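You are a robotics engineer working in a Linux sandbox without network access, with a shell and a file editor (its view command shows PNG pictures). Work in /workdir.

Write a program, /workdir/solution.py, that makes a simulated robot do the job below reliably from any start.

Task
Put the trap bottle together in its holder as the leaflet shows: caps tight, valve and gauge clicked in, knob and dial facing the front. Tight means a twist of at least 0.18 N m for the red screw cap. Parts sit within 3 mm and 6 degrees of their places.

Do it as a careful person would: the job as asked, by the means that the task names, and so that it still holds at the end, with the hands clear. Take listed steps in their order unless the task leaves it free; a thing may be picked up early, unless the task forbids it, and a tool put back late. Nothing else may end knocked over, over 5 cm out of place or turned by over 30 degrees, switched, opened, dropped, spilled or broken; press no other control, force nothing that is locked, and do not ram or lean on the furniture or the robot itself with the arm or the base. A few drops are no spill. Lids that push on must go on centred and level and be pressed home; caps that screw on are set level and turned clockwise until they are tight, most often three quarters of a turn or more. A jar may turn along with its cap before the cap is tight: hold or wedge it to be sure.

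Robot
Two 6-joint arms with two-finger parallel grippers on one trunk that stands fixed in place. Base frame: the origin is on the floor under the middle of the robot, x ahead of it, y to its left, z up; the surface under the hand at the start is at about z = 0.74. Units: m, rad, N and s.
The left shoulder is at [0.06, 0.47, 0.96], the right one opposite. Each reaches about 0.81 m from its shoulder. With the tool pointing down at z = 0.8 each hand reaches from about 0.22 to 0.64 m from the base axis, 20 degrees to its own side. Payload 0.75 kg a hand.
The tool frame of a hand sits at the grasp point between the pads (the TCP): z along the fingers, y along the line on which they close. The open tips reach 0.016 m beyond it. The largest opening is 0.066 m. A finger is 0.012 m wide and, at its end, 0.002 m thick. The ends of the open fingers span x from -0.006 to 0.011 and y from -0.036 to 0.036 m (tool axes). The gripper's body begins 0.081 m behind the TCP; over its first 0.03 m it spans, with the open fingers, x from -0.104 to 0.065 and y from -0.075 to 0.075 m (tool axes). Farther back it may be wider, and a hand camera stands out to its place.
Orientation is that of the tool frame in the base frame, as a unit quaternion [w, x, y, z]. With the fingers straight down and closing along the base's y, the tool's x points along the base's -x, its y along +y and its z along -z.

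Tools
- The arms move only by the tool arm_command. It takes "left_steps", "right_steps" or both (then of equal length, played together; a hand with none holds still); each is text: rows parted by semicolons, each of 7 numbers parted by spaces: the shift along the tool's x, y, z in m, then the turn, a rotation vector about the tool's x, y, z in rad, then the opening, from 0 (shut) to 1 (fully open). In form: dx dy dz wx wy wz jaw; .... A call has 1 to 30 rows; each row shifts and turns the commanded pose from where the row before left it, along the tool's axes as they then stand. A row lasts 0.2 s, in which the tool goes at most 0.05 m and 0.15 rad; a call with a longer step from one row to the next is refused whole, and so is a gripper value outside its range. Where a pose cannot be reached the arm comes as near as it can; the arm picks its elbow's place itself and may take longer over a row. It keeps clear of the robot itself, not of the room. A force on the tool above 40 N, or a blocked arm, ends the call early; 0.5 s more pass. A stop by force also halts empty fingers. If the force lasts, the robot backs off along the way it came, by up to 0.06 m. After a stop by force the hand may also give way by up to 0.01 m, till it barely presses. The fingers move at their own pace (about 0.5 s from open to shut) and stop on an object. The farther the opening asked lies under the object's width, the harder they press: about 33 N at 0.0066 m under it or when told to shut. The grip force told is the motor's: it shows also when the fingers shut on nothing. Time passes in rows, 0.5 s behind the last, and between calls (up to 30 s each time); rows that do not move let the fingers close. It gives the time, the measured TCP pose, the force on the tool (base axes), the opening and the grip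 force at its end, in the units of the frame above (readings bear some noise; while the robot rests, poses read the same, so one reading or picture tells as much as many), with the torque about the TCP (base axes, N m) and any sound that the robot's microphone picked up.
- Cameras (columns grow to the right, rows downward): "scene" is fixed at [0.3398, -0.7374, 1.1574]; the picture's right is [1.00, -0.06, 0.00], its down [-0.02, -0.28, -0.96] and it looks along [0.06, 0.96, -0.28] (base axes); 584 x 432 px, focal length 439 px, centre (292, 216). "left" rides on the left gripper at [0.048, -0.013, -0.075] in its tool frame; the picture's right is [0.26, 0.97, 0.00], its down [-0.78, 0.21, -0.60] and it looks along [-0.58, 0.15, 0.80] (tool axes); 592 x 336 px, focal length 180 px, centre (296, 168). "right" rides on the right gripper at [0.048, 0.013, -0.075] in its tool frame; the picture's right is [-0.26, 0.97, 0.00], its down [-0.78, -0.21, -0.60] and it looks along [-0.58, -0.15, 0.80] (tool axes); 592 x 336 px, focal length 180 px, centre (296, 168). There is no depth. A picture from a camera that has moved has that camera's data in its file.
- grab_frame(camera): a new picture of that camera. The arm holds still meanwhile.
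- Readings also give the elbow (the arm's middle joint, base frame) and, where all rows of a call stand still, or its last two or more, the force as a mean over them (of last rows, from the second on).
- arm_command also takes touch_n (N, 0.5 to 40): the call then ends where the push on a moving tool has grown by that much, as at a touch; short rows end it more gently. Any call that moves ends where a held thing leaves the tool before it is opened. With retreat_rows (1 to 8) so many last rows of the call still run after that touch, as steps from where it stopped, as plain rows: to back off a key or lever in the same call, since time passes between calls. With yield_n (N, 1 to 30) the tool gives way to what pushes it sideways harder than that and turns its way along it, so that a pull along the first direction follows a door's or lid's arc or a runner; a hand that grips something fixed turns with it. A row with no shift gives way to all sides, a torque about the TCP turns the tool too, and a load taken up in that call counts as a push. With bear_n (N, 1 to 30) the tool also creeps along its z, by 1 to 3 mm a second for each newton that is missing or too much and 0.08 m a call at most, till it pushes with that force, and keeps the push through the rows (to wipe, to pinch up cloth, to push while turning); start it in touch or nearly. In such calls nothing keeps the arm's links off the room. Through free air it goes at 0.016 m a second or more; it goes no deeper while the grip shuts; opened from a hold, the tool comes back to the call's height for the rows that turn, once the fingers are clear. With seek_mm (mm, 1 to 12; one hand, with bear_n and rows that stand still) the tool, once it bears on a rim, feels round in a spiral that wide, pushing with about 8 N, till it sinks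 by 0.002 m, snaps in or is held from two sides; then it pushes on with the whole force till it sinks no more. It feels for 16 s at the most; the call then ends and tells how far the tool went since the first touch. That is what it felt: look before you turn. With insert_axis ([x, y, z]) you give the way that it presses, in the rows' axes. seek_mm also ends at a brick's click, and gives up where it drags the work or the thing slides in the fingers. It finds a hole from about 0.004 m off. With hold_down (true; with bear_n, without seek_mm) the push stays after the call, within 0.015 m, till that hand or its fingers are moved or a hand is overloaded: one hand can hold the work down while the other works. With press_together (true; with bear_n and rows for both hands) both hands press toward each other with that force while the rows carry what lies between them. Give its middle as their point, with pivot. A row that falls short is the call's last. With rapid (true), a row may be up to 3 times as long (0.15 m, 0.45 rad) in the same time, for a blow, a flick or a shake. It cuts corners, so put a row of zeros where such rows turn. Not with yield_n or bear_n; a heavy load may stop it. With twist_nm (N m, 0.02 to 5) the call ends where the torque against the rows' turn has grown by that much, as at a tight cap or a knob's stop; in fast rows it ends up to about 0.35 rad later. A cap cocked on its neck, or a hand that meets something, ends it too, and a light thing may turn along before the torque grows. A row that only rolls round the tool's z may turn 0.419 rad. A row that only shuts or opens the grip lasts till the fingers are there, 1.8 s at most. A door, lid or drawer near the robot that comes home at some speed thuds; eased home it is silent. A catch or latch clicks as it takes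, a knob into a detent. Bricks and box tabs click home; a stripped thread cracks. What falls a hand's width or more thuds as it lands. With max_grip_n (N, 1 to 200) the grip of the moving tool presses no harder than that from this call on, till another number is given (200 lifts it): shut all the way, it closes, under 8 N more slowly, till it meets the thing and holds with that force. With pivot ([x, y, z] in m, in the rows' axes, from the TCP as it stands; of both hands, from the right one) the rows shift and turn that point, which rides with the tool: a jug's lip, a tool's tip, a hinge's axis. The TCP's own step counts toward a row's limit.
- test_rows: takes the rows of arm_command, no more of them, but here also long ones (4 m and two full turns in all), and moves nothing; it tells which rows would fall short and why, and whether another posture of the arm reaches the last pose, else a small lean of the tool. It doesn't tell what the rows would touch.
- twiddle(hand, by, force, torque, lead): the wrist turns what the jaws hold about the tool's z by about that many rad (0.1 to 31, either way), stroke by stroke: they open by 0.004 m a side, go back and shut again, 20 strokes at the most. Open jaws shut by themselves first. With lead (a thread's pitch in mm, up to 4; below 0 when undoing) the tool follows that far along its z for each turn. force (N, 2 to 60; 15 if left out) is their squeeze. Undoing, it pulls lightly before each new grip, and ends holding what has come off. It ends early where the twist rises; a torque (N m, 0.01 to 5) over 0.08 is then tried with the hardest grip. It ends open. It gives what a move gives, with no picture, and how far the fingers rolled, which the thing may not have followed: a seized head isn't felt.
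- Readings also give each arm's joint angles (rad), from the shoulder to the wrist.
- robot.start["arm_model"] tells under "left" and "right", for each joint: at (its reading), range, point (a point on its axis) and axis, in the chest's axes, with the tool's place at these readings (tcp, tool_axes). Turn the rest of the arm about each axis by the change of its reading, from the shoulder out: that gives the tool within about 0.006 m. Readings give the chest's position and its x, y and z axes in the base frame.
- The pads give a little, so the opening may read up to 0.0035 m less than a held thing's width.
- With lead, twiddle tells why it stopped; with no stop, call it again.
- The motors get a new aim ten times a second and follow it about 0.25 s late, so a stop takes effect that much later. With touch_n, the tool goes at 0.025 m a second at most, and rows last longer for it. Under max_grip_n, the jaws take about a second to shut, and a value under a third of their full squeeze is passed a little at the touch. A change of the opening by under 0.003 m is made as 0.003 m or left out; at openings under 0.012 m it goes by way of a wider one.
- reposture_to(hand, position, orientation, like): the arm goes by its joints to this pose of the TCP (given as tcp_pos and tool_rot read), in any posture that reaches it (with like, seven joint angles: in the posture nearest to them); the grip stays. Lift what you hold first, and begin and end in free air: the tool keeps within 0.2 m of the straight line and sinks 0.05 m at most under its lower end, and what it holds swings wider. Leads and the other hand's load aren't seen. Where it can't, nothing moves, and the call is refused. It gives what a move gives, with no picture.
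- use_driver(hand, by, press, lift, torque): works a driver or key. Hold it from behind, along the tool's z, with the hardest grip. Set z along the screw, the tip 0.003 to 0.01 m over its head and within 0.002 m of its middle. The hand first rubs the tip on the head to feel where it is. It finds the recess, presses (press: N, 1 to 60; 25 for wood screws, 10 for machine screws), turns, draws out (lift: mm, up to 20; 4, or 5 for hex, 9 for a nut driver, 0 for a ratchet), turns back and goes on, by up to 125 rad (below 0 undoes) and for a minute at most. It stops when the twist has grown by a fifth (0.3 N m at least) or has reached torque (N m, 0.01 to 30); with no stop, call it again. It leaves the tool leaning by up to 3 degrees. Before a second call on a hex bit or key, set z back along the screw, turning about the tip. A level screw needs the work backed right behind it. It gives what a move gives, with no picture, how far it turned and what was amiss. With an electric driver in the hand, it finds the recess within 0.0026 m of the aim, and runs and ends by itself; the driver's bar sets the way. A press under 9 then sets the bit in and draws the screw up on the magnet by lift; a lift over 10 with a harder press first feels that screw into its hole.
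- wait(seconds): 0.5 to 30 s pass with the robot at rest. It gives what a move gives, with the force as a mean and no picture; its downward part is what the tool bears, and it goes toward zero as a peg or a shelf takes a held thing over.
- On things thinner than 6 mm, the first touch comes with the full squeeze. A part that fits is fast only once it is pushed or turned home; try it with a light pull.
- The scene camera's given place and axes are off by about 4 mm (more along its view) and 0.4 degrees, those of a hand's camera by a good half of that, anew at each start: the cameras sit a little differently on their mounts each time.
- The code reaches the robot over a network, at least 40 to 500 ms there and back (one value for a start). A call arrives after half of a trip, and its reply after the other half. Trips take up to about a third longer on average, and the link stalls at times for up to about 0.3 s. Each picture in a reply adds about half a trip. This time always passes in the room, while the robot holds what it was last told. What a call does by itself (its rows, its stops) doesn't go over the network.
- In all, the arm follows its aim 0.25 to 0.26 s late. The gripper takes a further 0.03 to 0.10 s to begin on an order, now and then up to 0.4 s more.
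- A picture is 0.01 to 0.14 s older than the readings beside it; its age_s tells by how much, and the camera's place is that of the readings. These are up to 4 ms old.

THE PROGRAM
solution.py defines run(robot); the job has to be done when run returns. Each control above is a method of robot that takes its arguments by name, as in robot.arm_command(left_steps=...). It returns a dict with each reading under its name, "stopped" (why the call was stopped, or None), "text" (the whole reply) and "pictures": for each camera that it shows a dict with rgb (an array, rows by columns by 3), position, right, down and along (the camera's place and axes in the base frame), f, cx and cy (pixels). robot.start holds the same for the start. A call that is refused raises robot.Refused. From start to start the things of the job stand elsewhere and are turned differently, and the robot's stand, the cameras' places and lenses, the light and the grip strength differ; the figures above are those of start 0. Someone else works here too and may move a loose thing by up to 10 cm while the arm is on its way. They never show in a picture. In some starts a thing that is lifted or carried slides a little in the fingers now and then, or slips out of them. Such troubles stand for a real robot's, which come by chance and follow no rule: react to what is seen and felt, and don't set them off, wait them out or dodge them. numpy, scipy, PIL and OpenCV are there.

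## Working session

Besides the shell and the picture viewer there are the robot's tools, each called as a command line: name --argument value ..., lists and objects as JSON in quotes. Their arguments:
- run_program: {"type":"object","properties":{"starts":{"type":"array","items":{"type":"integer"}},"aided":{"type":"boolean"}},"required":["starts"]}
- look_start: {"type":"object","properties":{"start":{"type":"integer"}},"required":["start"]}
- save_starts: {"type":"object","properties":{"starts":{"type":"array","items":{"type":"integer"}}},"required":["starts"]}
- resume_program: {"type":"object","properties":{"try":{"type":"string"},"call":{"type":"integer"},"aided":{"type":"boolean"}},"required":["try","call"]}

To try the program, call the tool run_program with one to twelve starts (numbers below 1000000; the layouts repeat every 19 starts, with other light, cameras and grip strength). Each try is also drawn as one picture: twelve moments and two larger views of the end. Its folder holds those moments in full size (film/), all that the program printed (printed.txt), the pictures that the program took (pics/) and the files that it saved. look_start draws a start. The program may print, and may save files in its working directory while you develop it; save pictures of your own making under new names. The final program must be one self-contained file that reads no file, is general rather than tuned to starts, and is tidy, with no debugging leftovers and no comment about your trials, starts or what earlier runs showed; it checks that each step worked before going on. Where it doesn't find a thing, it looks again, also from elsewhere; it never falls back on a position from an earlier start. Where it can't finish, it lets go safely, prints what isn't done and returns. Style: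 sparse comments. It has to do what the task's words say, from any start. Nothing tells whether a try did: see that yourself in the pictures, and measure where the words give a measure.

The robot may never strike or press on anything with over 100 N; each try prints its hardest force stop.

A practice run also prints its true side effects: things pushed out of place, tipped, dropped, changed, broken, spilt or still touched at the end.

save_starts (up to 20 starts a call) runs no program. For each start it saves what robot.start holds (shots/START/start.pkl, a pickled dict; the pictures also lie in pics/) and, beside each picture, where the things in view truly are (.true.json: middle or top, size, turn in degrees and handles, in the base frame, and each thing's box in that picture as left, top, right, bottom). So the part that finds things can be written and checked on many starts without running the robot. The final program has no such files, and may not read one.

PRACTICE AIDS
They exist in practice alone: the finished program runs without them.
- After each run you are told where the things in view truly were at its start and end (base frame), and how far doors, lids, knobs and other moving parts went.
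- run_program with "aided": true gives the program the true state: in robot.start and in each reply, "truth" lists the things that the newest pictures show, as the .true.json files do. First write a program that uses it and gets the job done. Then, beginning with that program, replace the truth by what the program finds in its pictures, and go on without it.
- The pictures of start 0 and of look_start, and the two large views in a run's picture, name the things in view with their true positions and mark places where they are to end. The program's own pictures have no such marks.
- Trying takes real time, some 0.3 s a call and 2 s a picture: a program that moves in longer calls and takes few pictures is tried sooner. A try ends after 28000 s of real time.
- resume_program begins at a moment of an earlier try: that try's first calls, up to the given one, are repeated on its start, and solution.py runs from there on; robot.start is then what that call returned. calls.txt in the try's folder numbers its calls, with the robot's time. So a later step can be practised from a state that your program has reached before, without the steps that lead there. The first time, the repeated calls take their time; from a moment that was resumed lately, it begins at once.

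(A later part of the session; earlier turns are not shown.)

View /workdir/v/a.png

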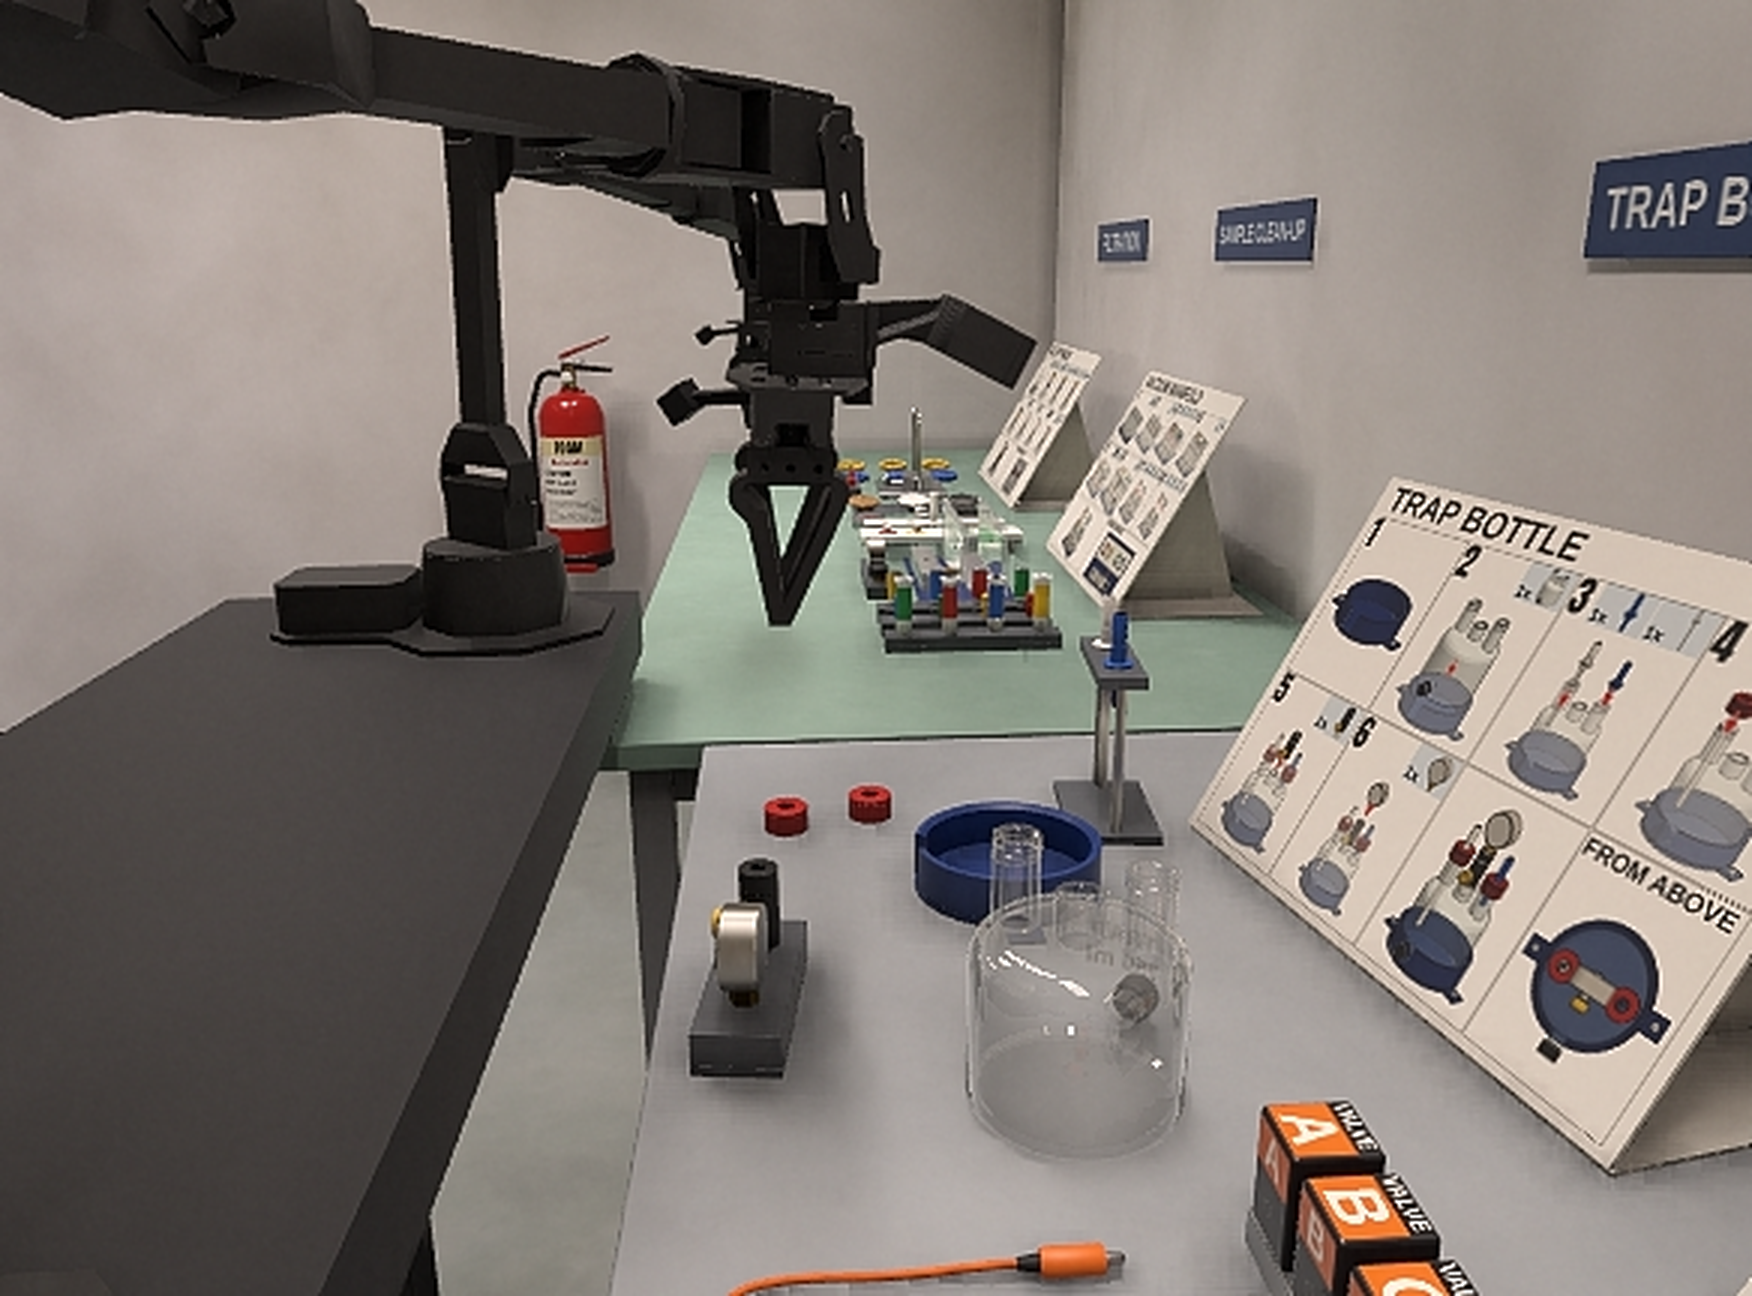

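View /workdir/v/b.png

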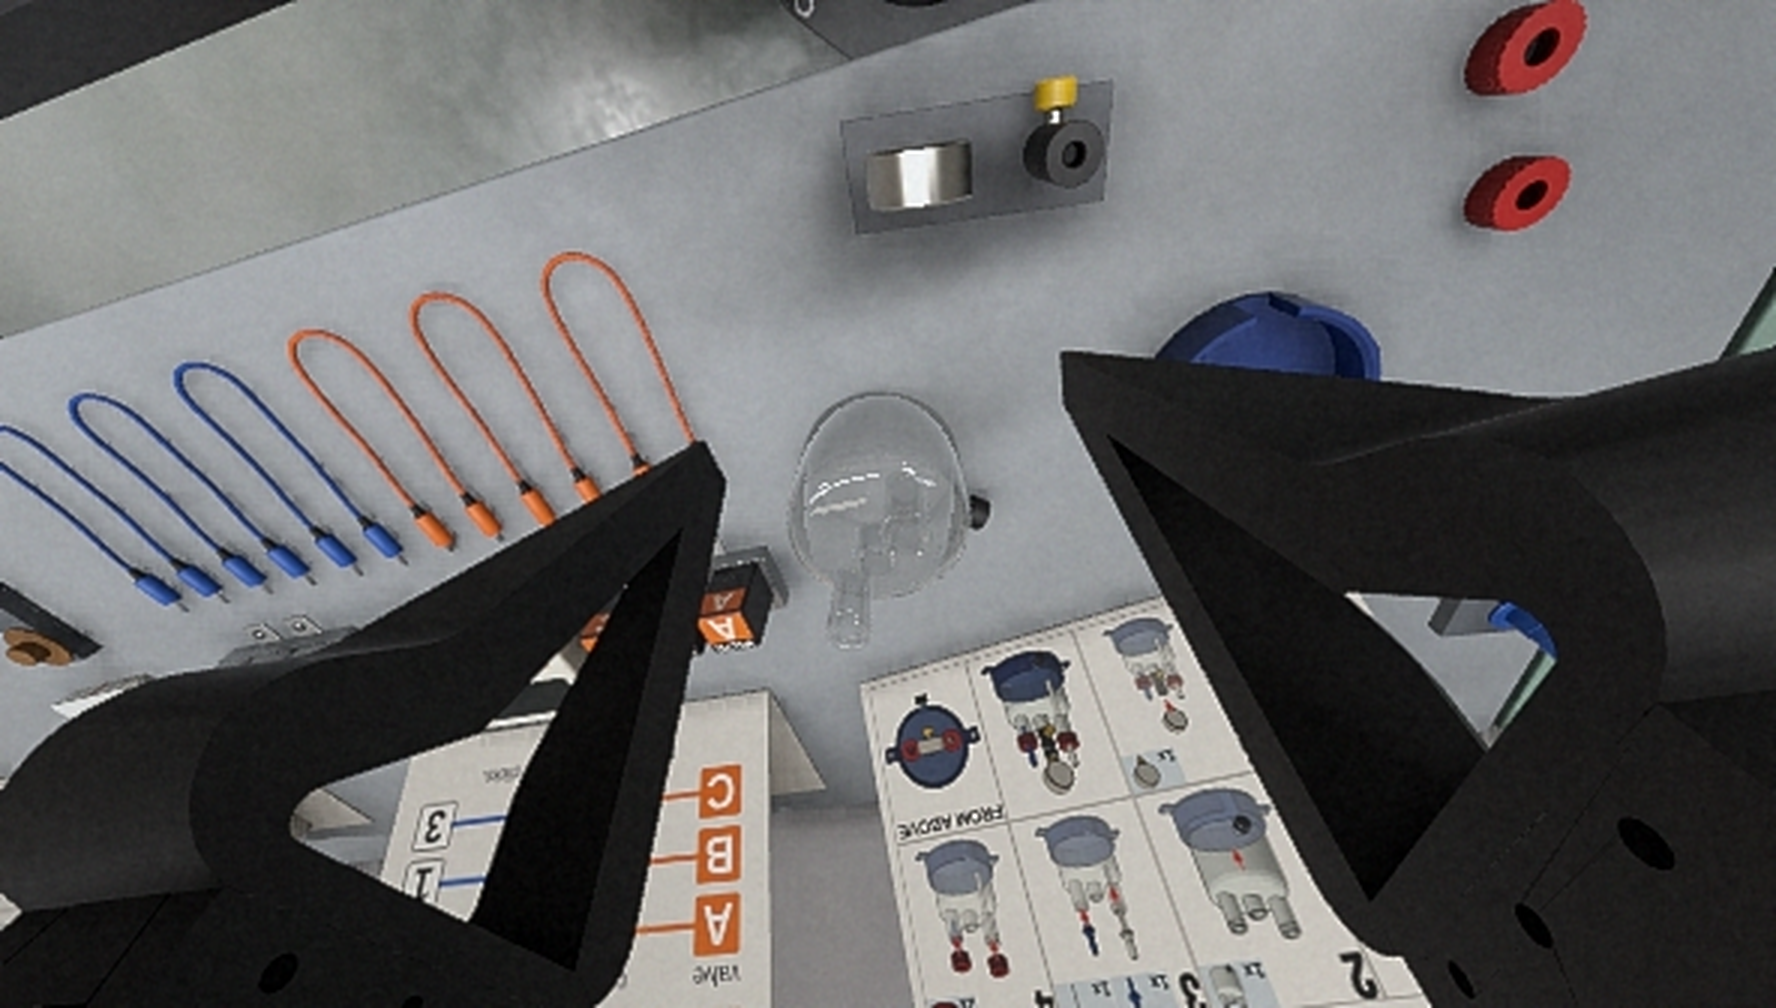

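```bash
cd /workdir; python3 -c "
from PIL import Image
for k,rng in enumerate([range(0,9),range(9,19)]):
    W=Image.new('RGB',(584*3,432*4 if k else 432*3))
    for i,s in enumerate(rng):
        W.paste(Image.open(f'shots/{s}/pics/000_scene.png'),(584*(i%3),432*(i//3)))
    W.save(f'v/m{k}.png')
import json,pickle
for s in range(19):
    d=pickle.load(open(f'shots/{s}/start.pkl','rb'))
    T={}
    for c in ['scene','right','left']:
        for t in json.load(open(f'shots/{s}/pics/000_{c}.true.json'))['things']:
            if 'centre' in t and any(w in t['name'] for w in ['bottle','tube','cap','vent','gauge','fitting','holder']): T[(t['name'],tuple(t['centre']))]=t
    print('---',s,d['left_tcp_pos'],d['right_tcp_pos'],d['chest position'],d['pictures']['scene']['position'],d['pictures']['scene']['along'], d['pictures']['scene']['f'],d['pictures']['right']['f'])
    for k,t in sorted(T.items()): print('   ',t['name'],t['centre'],t.get('yaw'),t.get('size'),t.get('foot_top_z'))
"
```

```text
--- 0 [0.2972, 0.7433, 1.0026] [0.3358, -0.1082, 1.0114] [-0.0002, -0.0, 0.9601] [ 0.3398 -0.7374  1.1574] [ 0.0591  0.9572 -0.2832] 439.2 179.9
    fitting block [0.309, -0.061, 0.753] -97.0 [0.13, 0.05, 0.026] [0.74, 0.766]
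    long dip tube [0.581, 0.229, 0.833] -95.0 [0.023, 0.023, 0.158] [0.754, 0.912]
    red screw cap [0.328, 0.199, 0.749] -49.0 [0.034, 0.034, 0.019] [0.74, 0.759]
    red screw cap [0.393, 0.218, 0.749] -49.0 [0.034, 0.034, 0.019] [0.74, 0.759]
    short outlet tube [0.577, 0.177, 0.876] -95.0 [0.023, 0.023, 0.072] [0.84, 0.912]
    three-neck bottle [0.486, -0.144, 0.81] 141.0 [0.113, 0.14, 0.14] [0.74, 0.88]
    vacuum gauge [0.305, -0.091, 0.789] -97.0 [0.048, 0.022, 0.068] [0.755, 0.823]
    vent valve [0.305, -0.025, 0.782] -97.0 [0.024, 0.04, 0.067] [0.749, 0.816]
--- 1 [0.3548, 0.2216, 1.0624] [0.2791, -0.0736, 1.0673] [0.0, -0.0001, 0.9603] [-0.0803  1.1871  1.1871] [ 0.3368 -0.9142 -0.2253] 593.5 179.9
    fitting block [0.314, -0.017, 0.753] -86.0 [0.13, 0.05, 0.026] [0.74, 0.766]
    long dip tube [0.504, 0.303, 0.833] -58.0 [0.023, 0.023, 0.158] [0.754, 0.912]
    red screw cap [0.395, 0.331, 0.749] -144.0 [0.034, 0.034, 0.019] [0.74, 0.759]
    red screw cap [0.407, 0.212, 0.749] 112.0 [0.034, 0.034, 0.019] [0.74, 0.759]
    short outlet tube [0.532, 0.259, 0.876] -58.0 [0.023, 0.023, 0.072] [0.84, 0.912]
    three-neck bottle [0.486, -0.099, 0.81] 137.0 [0.113, 0.14, 0.14] [0.74, 0.88]
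    tube stand [0.518, 0.281, 0.806] -58.0 [0.11, 0.07, 0.132] [0.74, 0.872]
    vacuum gauge [0.316, -0.047, 0.789] -86.0 [0.048, 0.022, 0.068] [0.755, 0.823]
    vent valve [0.304, 0.017, 0.782] -86.0 [0.024, 0.04, 0.067] [0.749, 0.816]
--- 2 [0.3482, 0.6891, 1.0025] [0.2959, -0.1955, 1.1301] [0.0002, -0.0, 0.96] [-0.5403 -0.5376  1.485 ] [ 0.749   0.5019 -0.4325] 593.5 179.9
    fitting block [0.347, -0.131, 0.753] -87.0 [0.13, 0.05, 0.026] [0.74, 0.766]
    long dip tube [0.516, 0.191, 0.833] -85.0 [0.023, 0.023, 0.158] [0.754, 0.912]
    red screw cap [0.36, 0.005, 0.749] -18.0 [0.034, 0.034, 0.019] [0.74, 0.759]
    red screw cap [0.404, 0.186, 0.749] -126.0 [0.034, 0.034, 0.019] [0.74, 0.759]
    short outlet tube [0.521, 0.139, 0.876] -85.0 [0.023, 0.023, 0.072] [0.84, 0.912]
    three-neck bottle [0.599, -0.196, 0.81] 170.0 [0.113, 0.14, 0.14] [0.74, 0.88]
    vacuum gauge [0.348, -0.161, 0.789] -87.0 [0.048, 0.022, 0.068] [0.755, 0.823]
    vent valve [0.337, -0.096, 0.782] -87.0 [0.024, 0.04, 0.067] [0.749, 0.816]
--- 3 [0.3431, 0.6961, 1.0379] [0.3213, -0.1476, 1.0417] [0.0, 0.0001, 0.9602] [-0.0352  1.0876  1.1623] [ 0.4008 -0.8941 -0.2   ] 593.5 179.9
    fitting block [0.317, -0.158, 0.753] -91.0 [0.13, 0.05, 0.026] [0.74, 0.766]
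    long dip tube [0.568, 0.136, 0.833] -67.0 [0.023, 0.023, 0.158] [0.754, 0.912]
    red screw cap [0.374, 0.08, 0.749] -108.0 [0.034, 0.034, 0.019] [0.74, 0.759]
    red screw cap [0.477, 0.236, 0.749] 33.0 [0.034, 0.034, 0.019] [0.74, 0.759]
    short outlet tube [0.588, 0.088, 0.876] -67.0 [0.023, 0.023, 0.072] [0.84, 0.912]
    three-neck bottle [0.504, -0.19, 0.81] 75.0 [0.113, 0.14, 0.14] [0.74, 0.88]
    vacuum gauge [0.316, -0.188, 0.789] -91.0 [0.048, 0.022, 0.068] [0.755, 0.823]
    vent valve [0.31, -0.122, 0.782] -91.0 [0.024, 0.04, 0.067] [0.749, 0.816]
--- 4 [0.3954, 0.3721, 1.1056] [0.35, -0.0319, 1.0097] [-0.0001, 0.0002, 0.9602] [0.1591 0.9583 1.227 ] [ 0.3419 -0.8619 -0.3744] 526.3 179.9
    fitting block [0.374, 0.06, 0.753] -106.0 [0.13, 0.05, 0.026] [0.74, 0.766]
    long dip tube [0.633, 0.322, 0.833] -114.0 [0.023, 0.023, 0.158] [0.754, 0.912]
    red screw cap [0.436, 0.422, 0.749] -99.0 [0.034, 0.034, 0.019] [0.74, 0.759]
    red screw cap [0.467, 0.324, 0.749] -103.0 [0.034, 0.034, 0.019] [0.74, 0.759]
    short outlet tube [0.611, 0.275, 0.876] -114.0 [0.023, 0.023, 0.072] [0.84, 0.912]
    three-neck bottle [0.586, -0.018, 0.81] 53.0 [0.113, 0.14, 0.14] [0.74, 0.88]
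    tube stand [0.622, 0.299, 0.806] -114.0 [0.11, 0.07, 0.132] [0.74, 0.872]
    vacuum gauge [0.366, 0.031, 0.789] -106.0 [0.048, 0.022, 0.068] [0.755, 0.823]
    vent valve [0.376, 0.096, 0.782] -106.0 [0.024, 0.04, 0.067] [0.749, 0.816]
--- 5 [0.3353, 0.1109, 1.0112] [0.3299, -0.1246, 1.0116] [-0.0002, 0.0, 0.9601] [-0.2934  0.4159  1.1262] [ 0.7792 -0.5813 -0.2345] 593.5 179.9
    fitting block [0.302, -0.061, 0.753] -85.0 [0.13, 0.05, 0.026] [0.74, 0.766]
    long dip tube [0.571, 0.114, 0.833] -78.0 [0.023, 0.023, 0.158] [0.754, 0.912]
    red screw cap [0.349, 0.12, 0.749] -97.0 [0.034, 0.034, 0.019] [0.74, 0.759]
    red screw cap [0.452, 0.202, 0.749] 38.0 [0.034, 0.034, 0.019] [0.74, 0.759]
    short outlet tube [0.582, 0.064, 0.876] -78.0 [0.023, 0.023, 0.072] [0.84, 0.912]
    three-neck bottle [0.484, -0.227, 0.81] -2.0 [0.113, 0.14, 0.14] [0.74, 0.88]
    tube stand [0.577, 0.089, 0.806] -78.0 [0.11, 0.07, 0.132] [0.74, 0.872]
    vacuum gauge [0.304, -0.091, 0.789] -85.0 [0.048, 0.022, 0.068] [0.755, 0.823]
    vent valve [0.291, -0.027, 0.782] -85.0 [0.024, 0.04, 0.067] [0.749, 0.816]
--- 6 [0.3616, 0.21, 1.0123] [0.263, -0.1205, 1.0863] [-0.0002, -0.0002, 0.9601] [0.2667 0.7721 1.2646] [ 0.1969 -0.8724 -0.4474] 536.8 179.9
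    fitting block [0.368, -0.031, 0.753] -92.0 [0.13, 0.05, 0.026] [0.74, 0.766]
    long dip tube [0.54, 0.234, 0.833] -79.0 [0.023, 0.023, 0.158] [0.754, 0.912]
    red screw cap [0.296, 0.21, 0.749] -158.0 [0.034, 0.034, 0.019] [0.74, 0.759]
    red screw cap [0.382, 0.181, 0.749] -62.0 [0.034, 0.034, 0.019] [0.74, 0.759]
    short outlet tube [0.55, 0.183, 0.876] -79.0 [0.023, 0.023, 0.072] [0.84, 0.912]
    three-neck bottle [0.443, -0.209, 0.81] 14.0 [0.113, 0.14, 0.14] [0.74, 0.88]
    tube stand [0.545, 0.209, 0.806] -79.0 [0.11, 0.07, 0.132] [0.74, 0.872]
    vacuum gauge [0.367, -0.061, 0.789] -92.0 [0.048, 0.022, 0.068] [0.755, 0.823]
    vent valve [0.361, 0.004, 0.782] -92.0 [0.024, 0.04, 0.067] [0.749, 0.816]
--- 7 [0.3284, 0.7161, 1.0855] [0.3257, -0.1364, 1.0119] [-0.0, 0.0001, 0.96] [0.169  1.1662 1.1192] [ 0.2022 -0.9641 -0.1718] 593.5 179.9
    fitting block [0.312, -0.155, 0.753] -102.0 [0.13, 0.05, 0.026] [0.74, 0.766]
    long dip tube [0.597, 0.236, 0.833] -103.0 [0.023, 0.023, 0.158] [0.754, 0.912]
    red screw cap [0.325, 0.256, 0.749] -63.0 [0.034, 0.034, 0.019] [0.74, 0.759]
    red screw cap [0.347, 0.109, 0.749] -165.0 [0.034, 0.034, 0.019] [0.74, 0.759]
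    short outlet tube [0.585, 0.185, 0.876] -103.0 [0.023, 0.023, 0.072] [0.84, 0.912]
    three-neck bottle [0.444, -0.173, 0.81] 2.0 [0.113, 0.14, 0.14] [0.74, 0.88]
    vacuum gauge [0.306, -0.184, 0.789] -102.0 [0.048, 0.022, 0.068] [0.755, 0.823]
    vent valve [0.312, -0.119, 0.782] -102.0 [0.024, 0.04, 0.067] [0.749, 0.816]
--- 8 [0.3401, 0.7004, 1.0283] [0.3707, -0.1925, 1.0119] [-0.0003, -0.0001, 0.9601] [-0.245  -0.4225  1.3191] [ 0.7009  0.5618 -0.4396] 537.9 179.9
    fitting block [0.34, -0.179, 0.753] -102.0 [0.13, 0.05, 0.026] [0.74, 0.766]
    long dip tube [0.514, 0.255, 0.833] -63.0 [0.023, 0.023, 0.158] [0.754, 0.912]
    red screw cap [0.341, -0.011, 0.749] -113.0 [0.034, 0.034, 0.019] [0.74, 0.759]
    red screw cap [0.403, 0.237, 0.749] -87.0 [0.034, 0.034, 0.019] [0.74, 0.759]
    short outlet tube [0.537, 0.209, 0.876] -63.0 [0.023, 0.023, 0.072] [0.84, 0.912]
    three-neck bottle [0.492, -0.156, 0.81] 124.0 [0.113, 0.14, 0.14] [0.74, 0.88]
    vacuum gauge [0.334, -0.208, 0.789] -102.0 [0.048, 0.022, 0.068] [0.755, 0.823]
    vent valve [0.34, -0.143, 0.782] -102.0 [0.024, 0.04, 0.067] [0.749, 0.816]
--- 9 [0.2912, 0.2021, 1.1364] [0.3455, -0.0691, 1.01] [-0.0, -0.0002, 0.9598] [0.1658 0.8747 1.1151] [ 0.3002 -0.9304 -0.2102] 586.4 179.9
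    fitting block [0.336, -0.03, 0.753] -62.0 [0.13, 0.05, 0.026] [0.74, 0.766]
    long dip tube [0.511, 0.332, 0.833] -103.0 [0.023, 0.023, 0.158] [0.754, 0.912]
    red screw cap [0.371, 0.206, 0.749] -177.0 [0.034, 0.034, 0.019] [0.74, 0.759]
    red screw cap [0.397, 0.112, 0.749] -178.0 [0.034, 0.034, 0.019] [0.74, 0.759]
    short outlet tube [0.499, 0.281, 0.876] -103.0 [0.023, 0.023, 0.072] [0.84, 0.912]
    three-neck bottle [0.523, -0.042, 0.81] -64.0 [0.113, 0.14, 0.14] [0.74, 0.88]
    tube stand [0.505, 0.307, 0.806] -103.0 [0.11, 0.07, 0.132] [0.74, 0.872]
    vacuum gauge [0.35, -0.056, 0.789] -62.0 [0.048, 0.022, 0.068] [0.755, 0.823]
    vent valve [0.313, -0.002, 0.782] -62.0 [0.024, 0.04, 0.067] [0.749, 0.816]
--- 10 [0.3445, 0.0746, 1.0104] [0.3313, -0.2562, 1.1132] [0.0001, -0.0, 0.96] [0.0446 1.0201 1.3345] [ 0.2857 -0.8846 -0.3686] 593.5 179.9
    fitting block [0.325, -0.166, 0.753] -72.0 [0.13, 0.05, 0.026] [0.74, 0.766]
    long dip tube [0.504, 0.153, 0.833] -107.0 [0.023, 0.023, 0.158] [0.754, 0.912]
    red screw cap [0.347, 0.169, 0.749] -111.0 [0.034, 0.034, 0.019] [0.74, 0.759]
    red screw cap [0.35, -0.018, 0.749] -177.0 [0.034, 0.034, 0.019] [0.74, 0.759]
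    short outlet tube [0.489, 0.103, 0.876] -107.0 [0.023, 0.023, 0.072] [0.84, 0.912]
    three-neck bottle [0.461, -0.201, 0.81] 83.0 [0.113, 0.14, 0.14] [0.74, 0.88]
    tube stand [0.496, 0.128, 0.806] -107.0 [0.11, 0.07, 0.132] [0.74, 0.872]
    vacuum gauge [0.334, -0.194, 0.789] -72.0 [0.048, 0.022, 0.068] [0.755, 0.823]
    vent valve [0.306, -0.135, 0.782] -72.0 [0.024, 0.04, 0.067] [0.749, 0.816]
--- 11 [0.3203, 0.7228, 1.0647] [0.3212, -0.1472, 1.0122] [0.0001, -0.0001, 0.9599] [ 0.4931 -0.7552  1.1308] [-0.1138  0.9543 -0.2763] 454.9 179.9
    fitting block [0.347, -0.089, 0.753] -89.0 [0.13, 0.05, 0.026] [0.74, 0.766]
    long dip tube [0.556, 0.267, 0.833] -98.0 [0.023, 0.023, 0.158] [0.754, 0.912]
    red screw cap [0.305, 0.235, 0.749] -94.0 [0.034, 0.034, 0.019] [0.74, 0.759]
    red screw cap [0.396, 0.104, 0.749] -179.0 [0.034, 0.034, 0.019] [0.74, 0.759]
    short outlet tube [0.548, 0.216, 0.876] -98.0 [0.023, 0.023, 0.072] [0.84, 0.912]
    three-neck bottle [0.491, -0.18, 0.81] 160.0 [0.113, 0.14, 0.14] [0.74, 0.88]
    vacuum gauge [0.347, -0.119, 0.789] -89.0 [0.048, 0.022, 0.068] [0.755, 0.823]
    vent valve [0.338, -0.054, 0.782] -89.0 [0.024, 0.04, 0.067] [0.749, 0.816]
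--- 12 [0.375, 0.184, 1.0112] [0.3354, -0.1094, 1.0112] [0.0, -0.0002, 0.96] [ 0.3988 -0.7835  1.1927] [-0.0391  0.9505 -0.3084] 514.5 179.9
    fitting block [0.337, -0.111, 0.753] -84.0 [0.13, 0.05, 0.026] [0.74, 0.766]
    long dip tube [0.467, 0.26, 0.833] -105.0 [0.023, 0.023, 0.158] [0.754, 0.912]
    red screw cap [0.309, 0.264, 0.749] -110.0 [0.034, 0.034, 0.019] [0.74, 0.759]
    red screw cap [0.315, 0.143, 0.749] -48.0 [0.034, 0.034, 0.019] [0.74, 0.759]
    short outlet tube [0.453, 0.21, 0.876] -105.0 [0.023, 0.023, 0.072] [0.84, 0.912]
    three-neck bottle [0.477, -0.188, 0.81] 172.0 [0.113, 0.14, 0.14] [0.74, 0.88]
    tube stand [0.46, 0.235, 0.806] -105.0 [0.11, 0.07, 0.132] [0.74, 0.872]
    vacuum gauge [0.34, -0.141, 0.789] -84.0 [0.048, 0.022, 0.068] [0.755, 0.823]
    vent valve [0.326, -0.077, 0.782] -84.0 [0.024, 0.04, 0.067] [0.749, 0.816]
--- 13 [0.3532, 0.2232, 1.0517] [0.2734, -0.0919, 1.0673] [0.0001, 0.0, 0.9601] [0.1935 0.7625 1.2182] [ 0.2196 -0.8913 -0.3967] 520.9 179.9
    fitting block [0.357, -0.015, 0.753] -91.0 [0.13, 0.05, 0.026] [0.74, 0.766]
    long dip tube [0.542, 0.208, 0.833] -71.0 [0.023, 0.023, 0.158] [0.754, 0.912]
    red screw cap [0.336, 0.24, 0.749] -69.0 [0.034, 0.034, 0.019] [0.74, 0.759]
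    red screw cap [0.388, 0.161, 0.749] -86.0 [0.034, 0.034, 0.019] [0.74, 0.759]
    short outlet tube [0.559, 0.158, 0.876] -71.0 [0.023, 0.023, 0.072] [0.84, 0.912]
    three-neck bottle [0.538, -0.173, 0.81] -86.0 [0.113, 0.14, 0.14] [0.74, 0.88]
    tube stand [0.551, 0.183, 0.806] -71.0 [0.11, 0.07, 0.132] [0.74, 0.872]
    vacuum gauge [0.357, -0.045, 0.789] -91.0 [0.048, 0.022, 0.068] [0.755, 0.823]
    vent valve [0.35, 0.02, 0.782] -91.0 [0.024, 0.04, 0.067] [0.749, 0.816]
--- 14 [0.3735, 0.1868, 1.012] [0.337, -0.1036, 1.0112] [0.0001, -0.0002, 0.9599] [0.0489 0.7863 1.0776] [ 0.4627 -0.8678 -0.1811] 558.0 179.9
    fitting block [0.34, -0.155, 0.753] -71.0 [0.13, 0.05, 0.026] [0.74, 0.766]
    long dip tube [0.477, 0.282, 0.833] -101.0 [0.023, 0.023, 0.158] [0.754, 0.912]
    red screw cap [0.319, 0.118, 0.749] -84.0 [0.034, 0.034, 0.019] [0.74, 0.759]
    red screw cap [0.348, 0.222, 0.749] -65.0 [0.034, 0.034, 0.019] [0.74, 0.759]
    short outlet tube [0.467, 0.231, 0.876] -101.0 [0.023, 0.023, 0.072] [0.84, 0.912]
    three-neck bottle [0.51, -0.131, 0.81] -84.0 [0.113, 0.14, 0.14] [0.74, 0.88]
    tube stand [0.472, 0.256, 0.806] -101.0 [0.11, 0.07, 0.132] [0.74, 0.872]
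    vacuum gauge [0.35, -0.183, 0.789] -71.0 [0.048, 0.022, 0.068] [0.755, 0.823]
    vent valve [0.321, -0.124, 0.782] -71.0 [0.024, 0.04, 0.067] [0.749, 0.816]
--- 15 [0.3187, 0.1541, 1.0617] [0.3264, -0.1334, 1.0122] [0.0001, -0.0, 0.9601] [ 0.2296 -0.8277  1.1514] [ 0.1677  0.9509 -0.2602] 521.2 179.9
    fitting block [0.331, -0.181, 0.753] -101.0 [0.13, 0.05, 0.026] [0.74, 0.766]
    long dip tube [0.464, 0.235, 0.833] -97.0 [0.023, 0.023, 0.158] [0.754, 0.912]
    red screw cap [0.342, 0.247, 0.749] -90.0 [0.034, 0.034, 0.019] [0.74, 0.759]
    red screw cap [0.392, 0.111, 0.749] 95.0 [0.034, 0.034, 0.019] [0.74, 0.759]
    short outlet tube [0.457, 0.183, 0.876] -97.0 [0.023, 0.023, 0.072] [0.84, 0.912]
    three-neck bottle [0.488, -0.181, 0.81] 0.0 [0.113, 0.14, 0.14] [0.74, 0.88]
    tube stand [0.461, 0.209, 0.806] -97.0 [0.11, 0.07, 0.132] [0.74, 0.872]
    vacuum gauge [0.325, -0.211, 0.789] -101.0 [0.048, 0.022, 0.068] [0.755, 0.823]
    vent valve [0.33, -0.145, 0.782] -101.0 [0.024, 0.04, 0.067] [0.749, 0.816]
--- 16 [0.3215, 0.7222, 1.0571] [0.326, -0.1351, 1.012] [0.0001, -0.0001, 0.96] [ 0.1315 -0.7268  1.0958] [ 0.3207  0.9207 -0.2222] 522.0 179.9
    fitting block [0.32, -0.109, 0.753] -74.0 [0.13, 0.05, 0.026] [0.74, 0.766]
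    long dip tube [0.519, 0.249, 0.833] -106.0 [0.023, 0.023, 0.158] [0.754, 0.912]
    red screw cap [0.322, 0.097, 0.749] 100.0 [0.034, 0.034, 0.019] [0.74, 0.759]
    red screw cap [0.343, 0.281, 0.749] -84.0 [0.034, 0.034, 0.019] [0.74, 0.759]
    short outlet tube [0.504, 0.199, 0.876] -106.0 [0.023, 0.023, 0.072] [0.84, 0.912]
    three-neck bottle [0.514, -0.165, 0.81] -27.0 [0.113, 0.14, 0.14] [0.74, 0.88]
    vacuum gauge [0.329, -0.138, 0.789] -74.0 [0.048, 0.022, 0.068] [0.755, 0.823]
    vent valve [0.303, -0.078, 0.782] -74.0 [0.024, 0.04, 0.067] [0.749, 0.816]
--- 17 [0.3038, 0.7383, 1.0331] [0.2808, -0.0655, 1.0789] [0.0001, 0.0001, 0.96] [ 0.1034 -0.7181  1.1505] [ 0.4261  0.868  -0.2549] 593.5 179.9
    fitting block [0.341, -0.046, 0.753] -120.0 [0.13, 0.05, 0.026] [0.74, 0.766]
    long dip tube [0.564, 0.26, 0.833] -65.0 [0.023, 0.023, 0.158] [0.754, 0.912]
    red screw cap [0.363, 0.206, 0.749] -39.0 [0.034, 0.034, 0.019] [0.74, 0.759]
    red screw cap [0.424, 0.28, 0.749] 26.0 [0.034, 0.034, 0.019] [0.74, 0.759]
    short outlet tube [0.586, 0.213, 0.876] -65.0 [0.023, 0.023, 0.072] [0.84, 0.912]
    three-neck bottle [0.467, -0.207, 0.81] 2.0 [0.113, 0.14, 0.14] [0.74, 0.88]
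    vacuum gauge [0.326, -0.072, 0.789] -120.0 [0.048, 0.022, 0.068] [0.755, 0.823]
    vent valve [0.352, -0.011, 0.782] -120.0 [0.024, 0.04, 0.067] [0.749, 0.816]
--- 18 [0.3321, 0.7116, 1.0794] [0.3184, -0.1535, 1.0452] [0.0002, -0.0, 0.96] [-0.3003 -0.4141  1.2   ] [ 0.7603  0.5731 -0.3059] 525.4 179.9
    fitting block [0.319, -0.125, 0.753] -111.0 [0.13, 0.05, 0.026] [0.74, 0.766]
    long dip tube [0.584, 0.271, 0.833] -122.0 [0.023, 0.023, 0.158] [0.754, 0.912]
    red screw cap [0.335, -0.006, 0.749] 21.0 [0.034, 0.034, 0.019] [0.74, 0.759]
    red screw cap [0.471, 0.241, 0.749] 23.0 [0.034, 0.034, 0.019] [0.74, 0.759]
    short outlet tube [0.557, 0.227, 0.876] -122.0 [0.023, 0.023, 0.072] [0.84, 0.912]
    three-neck bottle [0.53, -0.148, 0.81] 169.0 [0.113, 0.14, 0.14] [0.74, 0.88]
    vacuum gauge [0.308, -0.153, 0.789] -111.0 [0.048, 0.022, 0.068] [0.755, 0.823]
    vent valve [0.324, -0.09, 0.782] -111.0 [0.024, 0.04, 0.067] [0.749, 0.816]
```

View /workdir/v/m0.png

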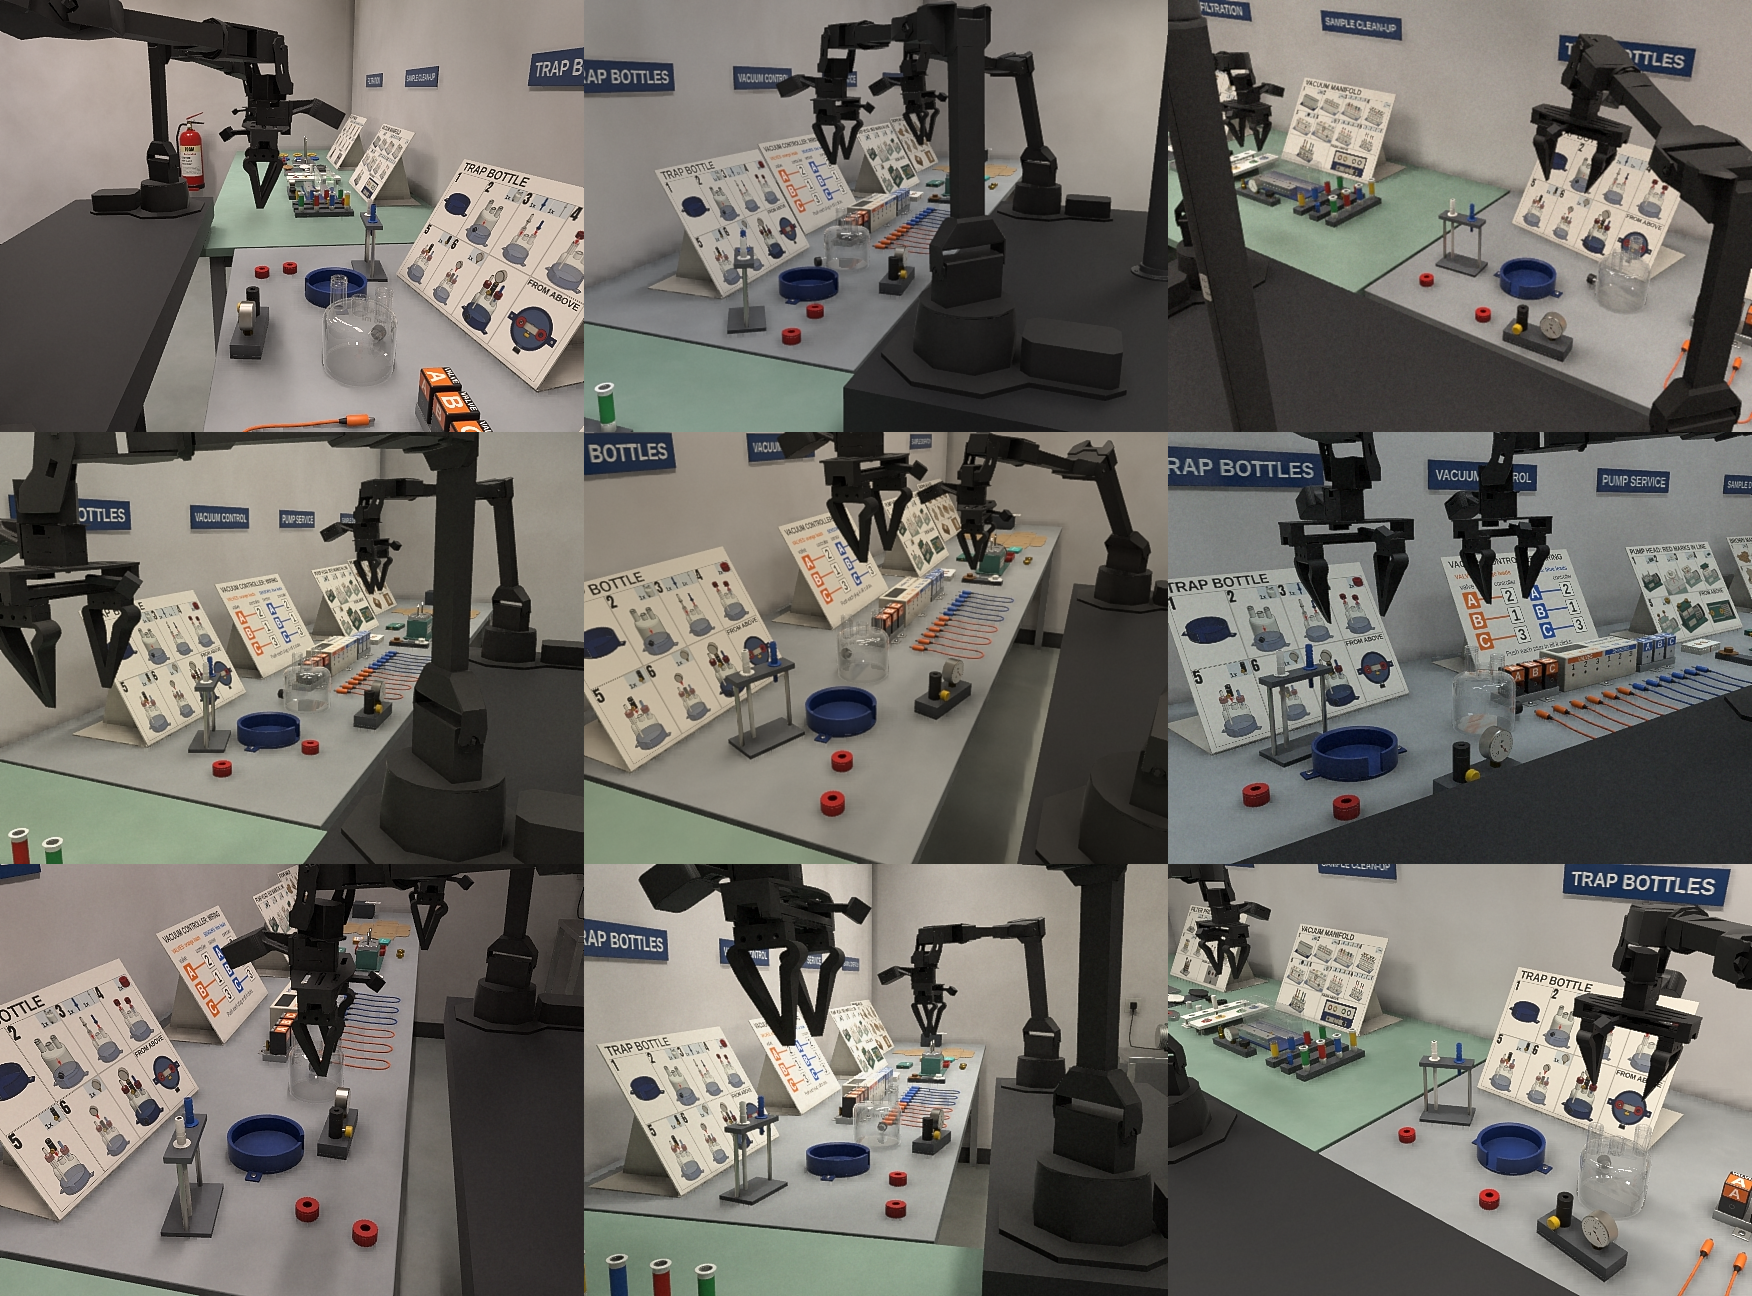

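View /workdir/v/m1.png

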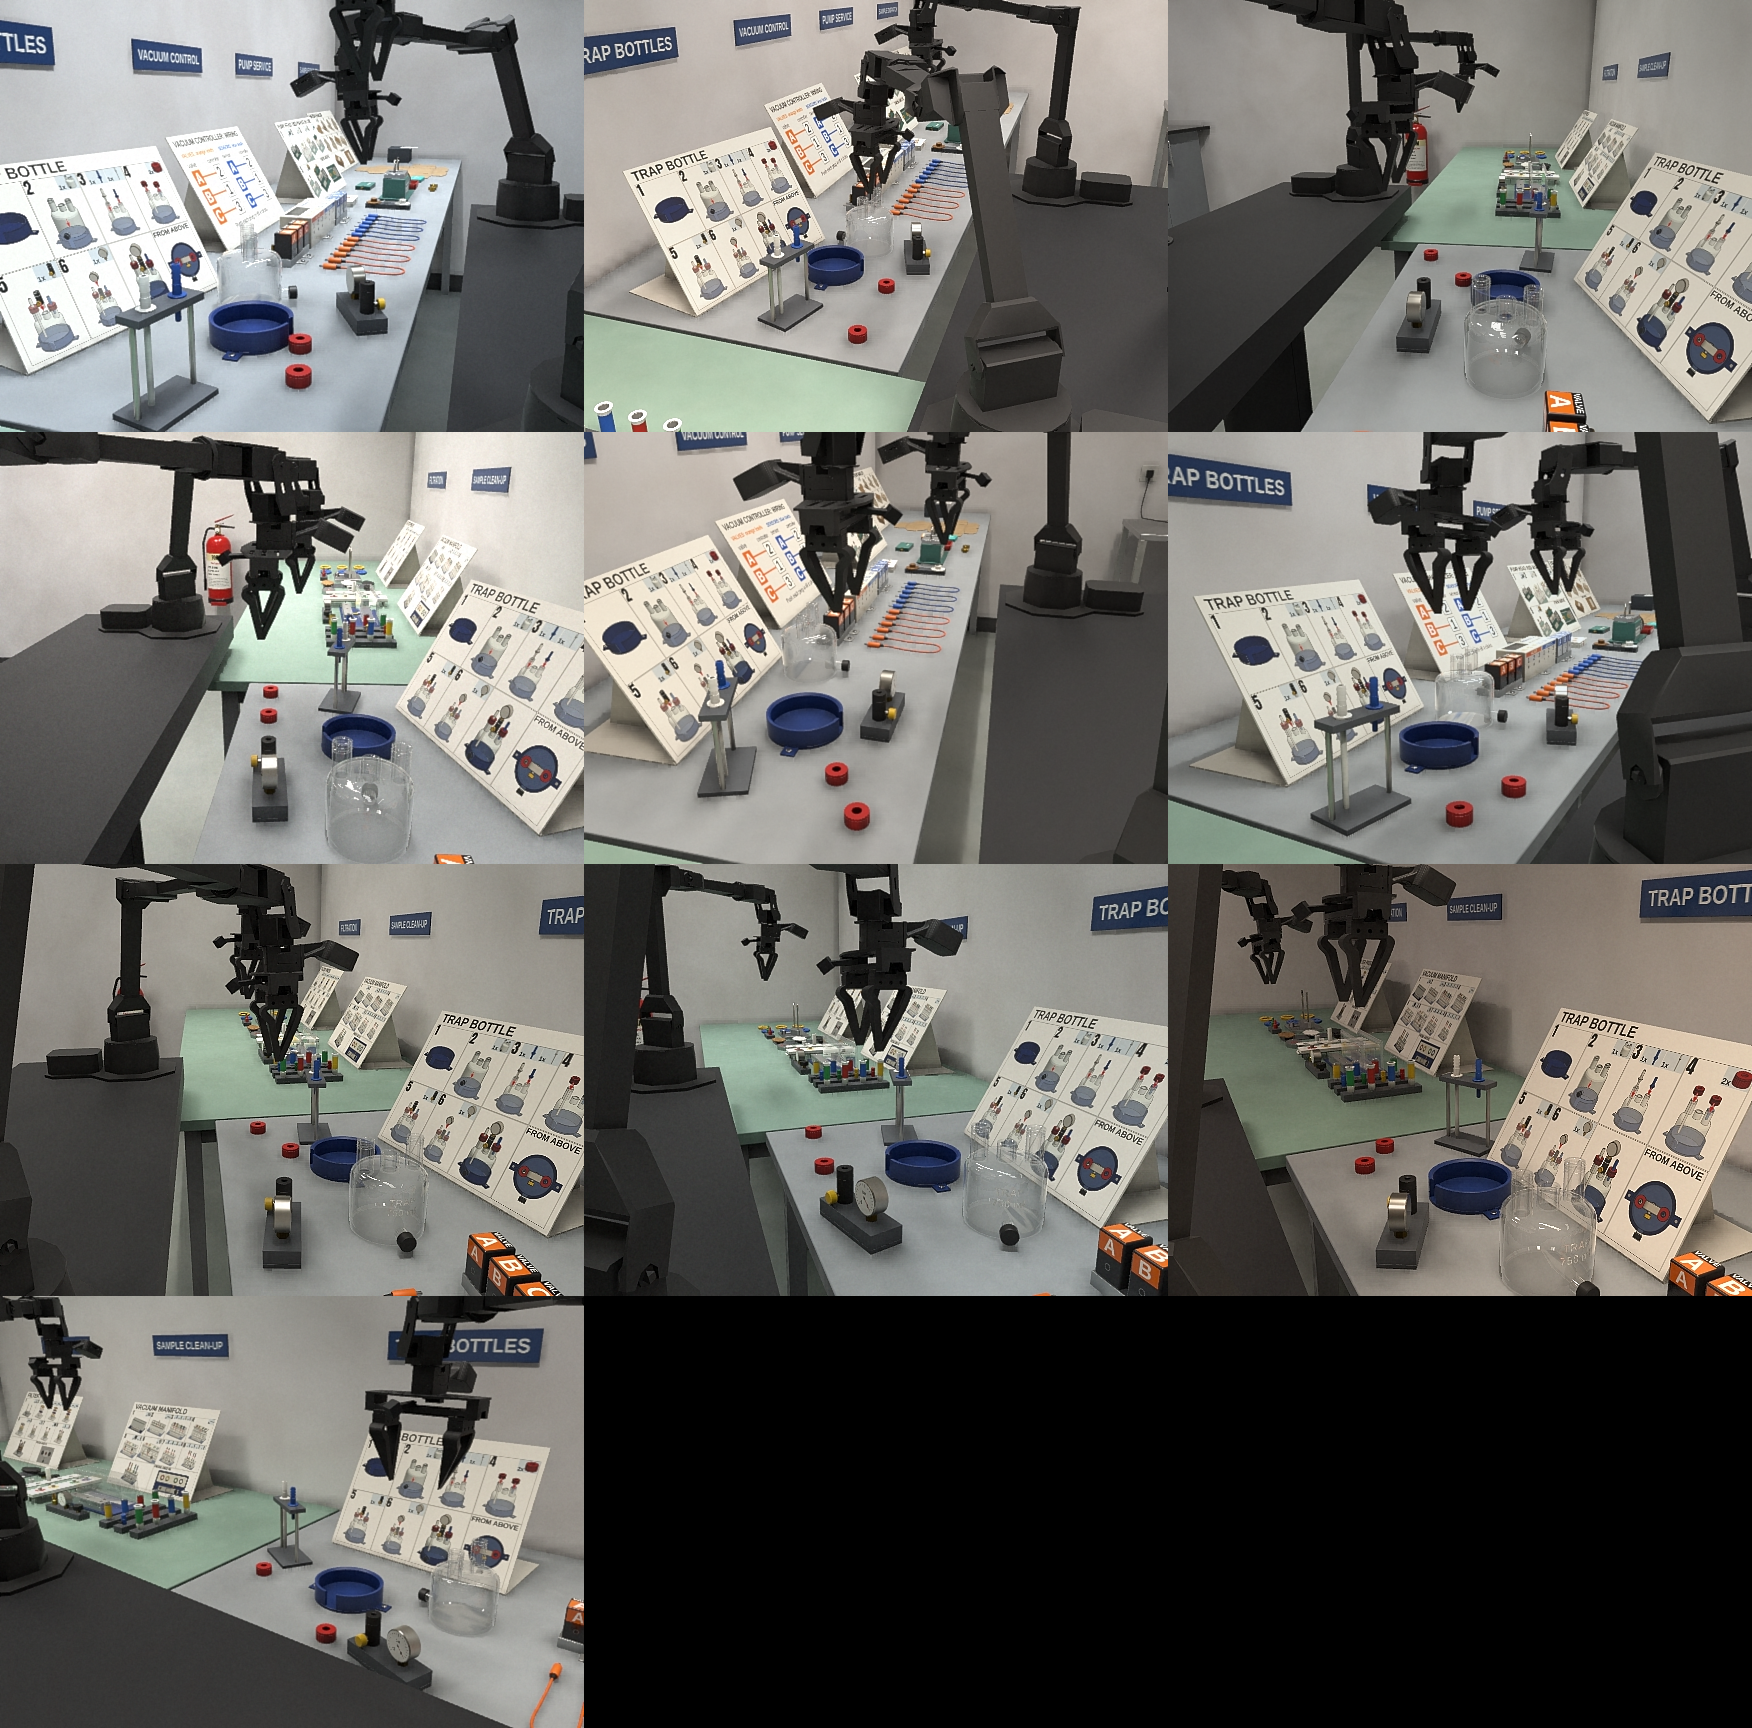

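look_start --start 5

```text
clock: 0.0
left_tcp_pos: [0.3353, 0.1109, 1.0112]
left_tool_rot: [-0.006, 0.002, 1.0, 0.008]
left_contact_force: [0.5, -1.0, 0.2]
left_ft_torque: [-0.03, 0.02, -0.01]
left_finger_gap: 0.066
left_finger_force: 0.0
left_joint angles: [0.916, 0.344, 0.0, 1.265, 0.002, 1.553, 0.913]
left_elbow: [0.156, 0.345, 1.2221]
right_tcp_pos: [0.3299, -0.1246, 1.0116]
right_tool_rot: [-0.007, -0.003, 1.0, -0.008]
right_contact_force: [0.4, 1.1, 0.7]
right_ft_torque: [-0.01, 0.02, 0.0]
right_finger_gap: 0.066
right_finger_force: 0.0
right_joint angles: [0.906, 0.29, 0.0, 1.344, 0.002, 1.527, 0.901]
right_elbow: [0.1481, -0.3569, 1.2301]
chest position: [-0.0002, 0.0, 0.9601]
chest axes: [[1.0, 0.0, 0.0], [0.0, 1.0, 0.0], [0.0, 0.0, 1.0]]
pictures: runs/002_start5/pics/000_scene.png, runs/002_start5/pics/000_right.png, runs/002_start5/pics/000_left.png
```

```bash
cd /workdir; python3 -c "
from PIL import Image
a=Image.open('shots/17/pics/000_scene.png').crop((290,130,584,432)).resize((294*3,302*3),Image.LANCZOS)
b=Image.open('shots/9/pics/000_scene.png').crop((0,130,294,432)).resize((294*3,302*3),Image.LANCZOS)
W=Image.new('RGB',(294*6,302*3)); W.paste(a,(0,0)); W.paste(b,(294*3,0)); W.save('v/a.png')
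"
```

```text
(no output)
```

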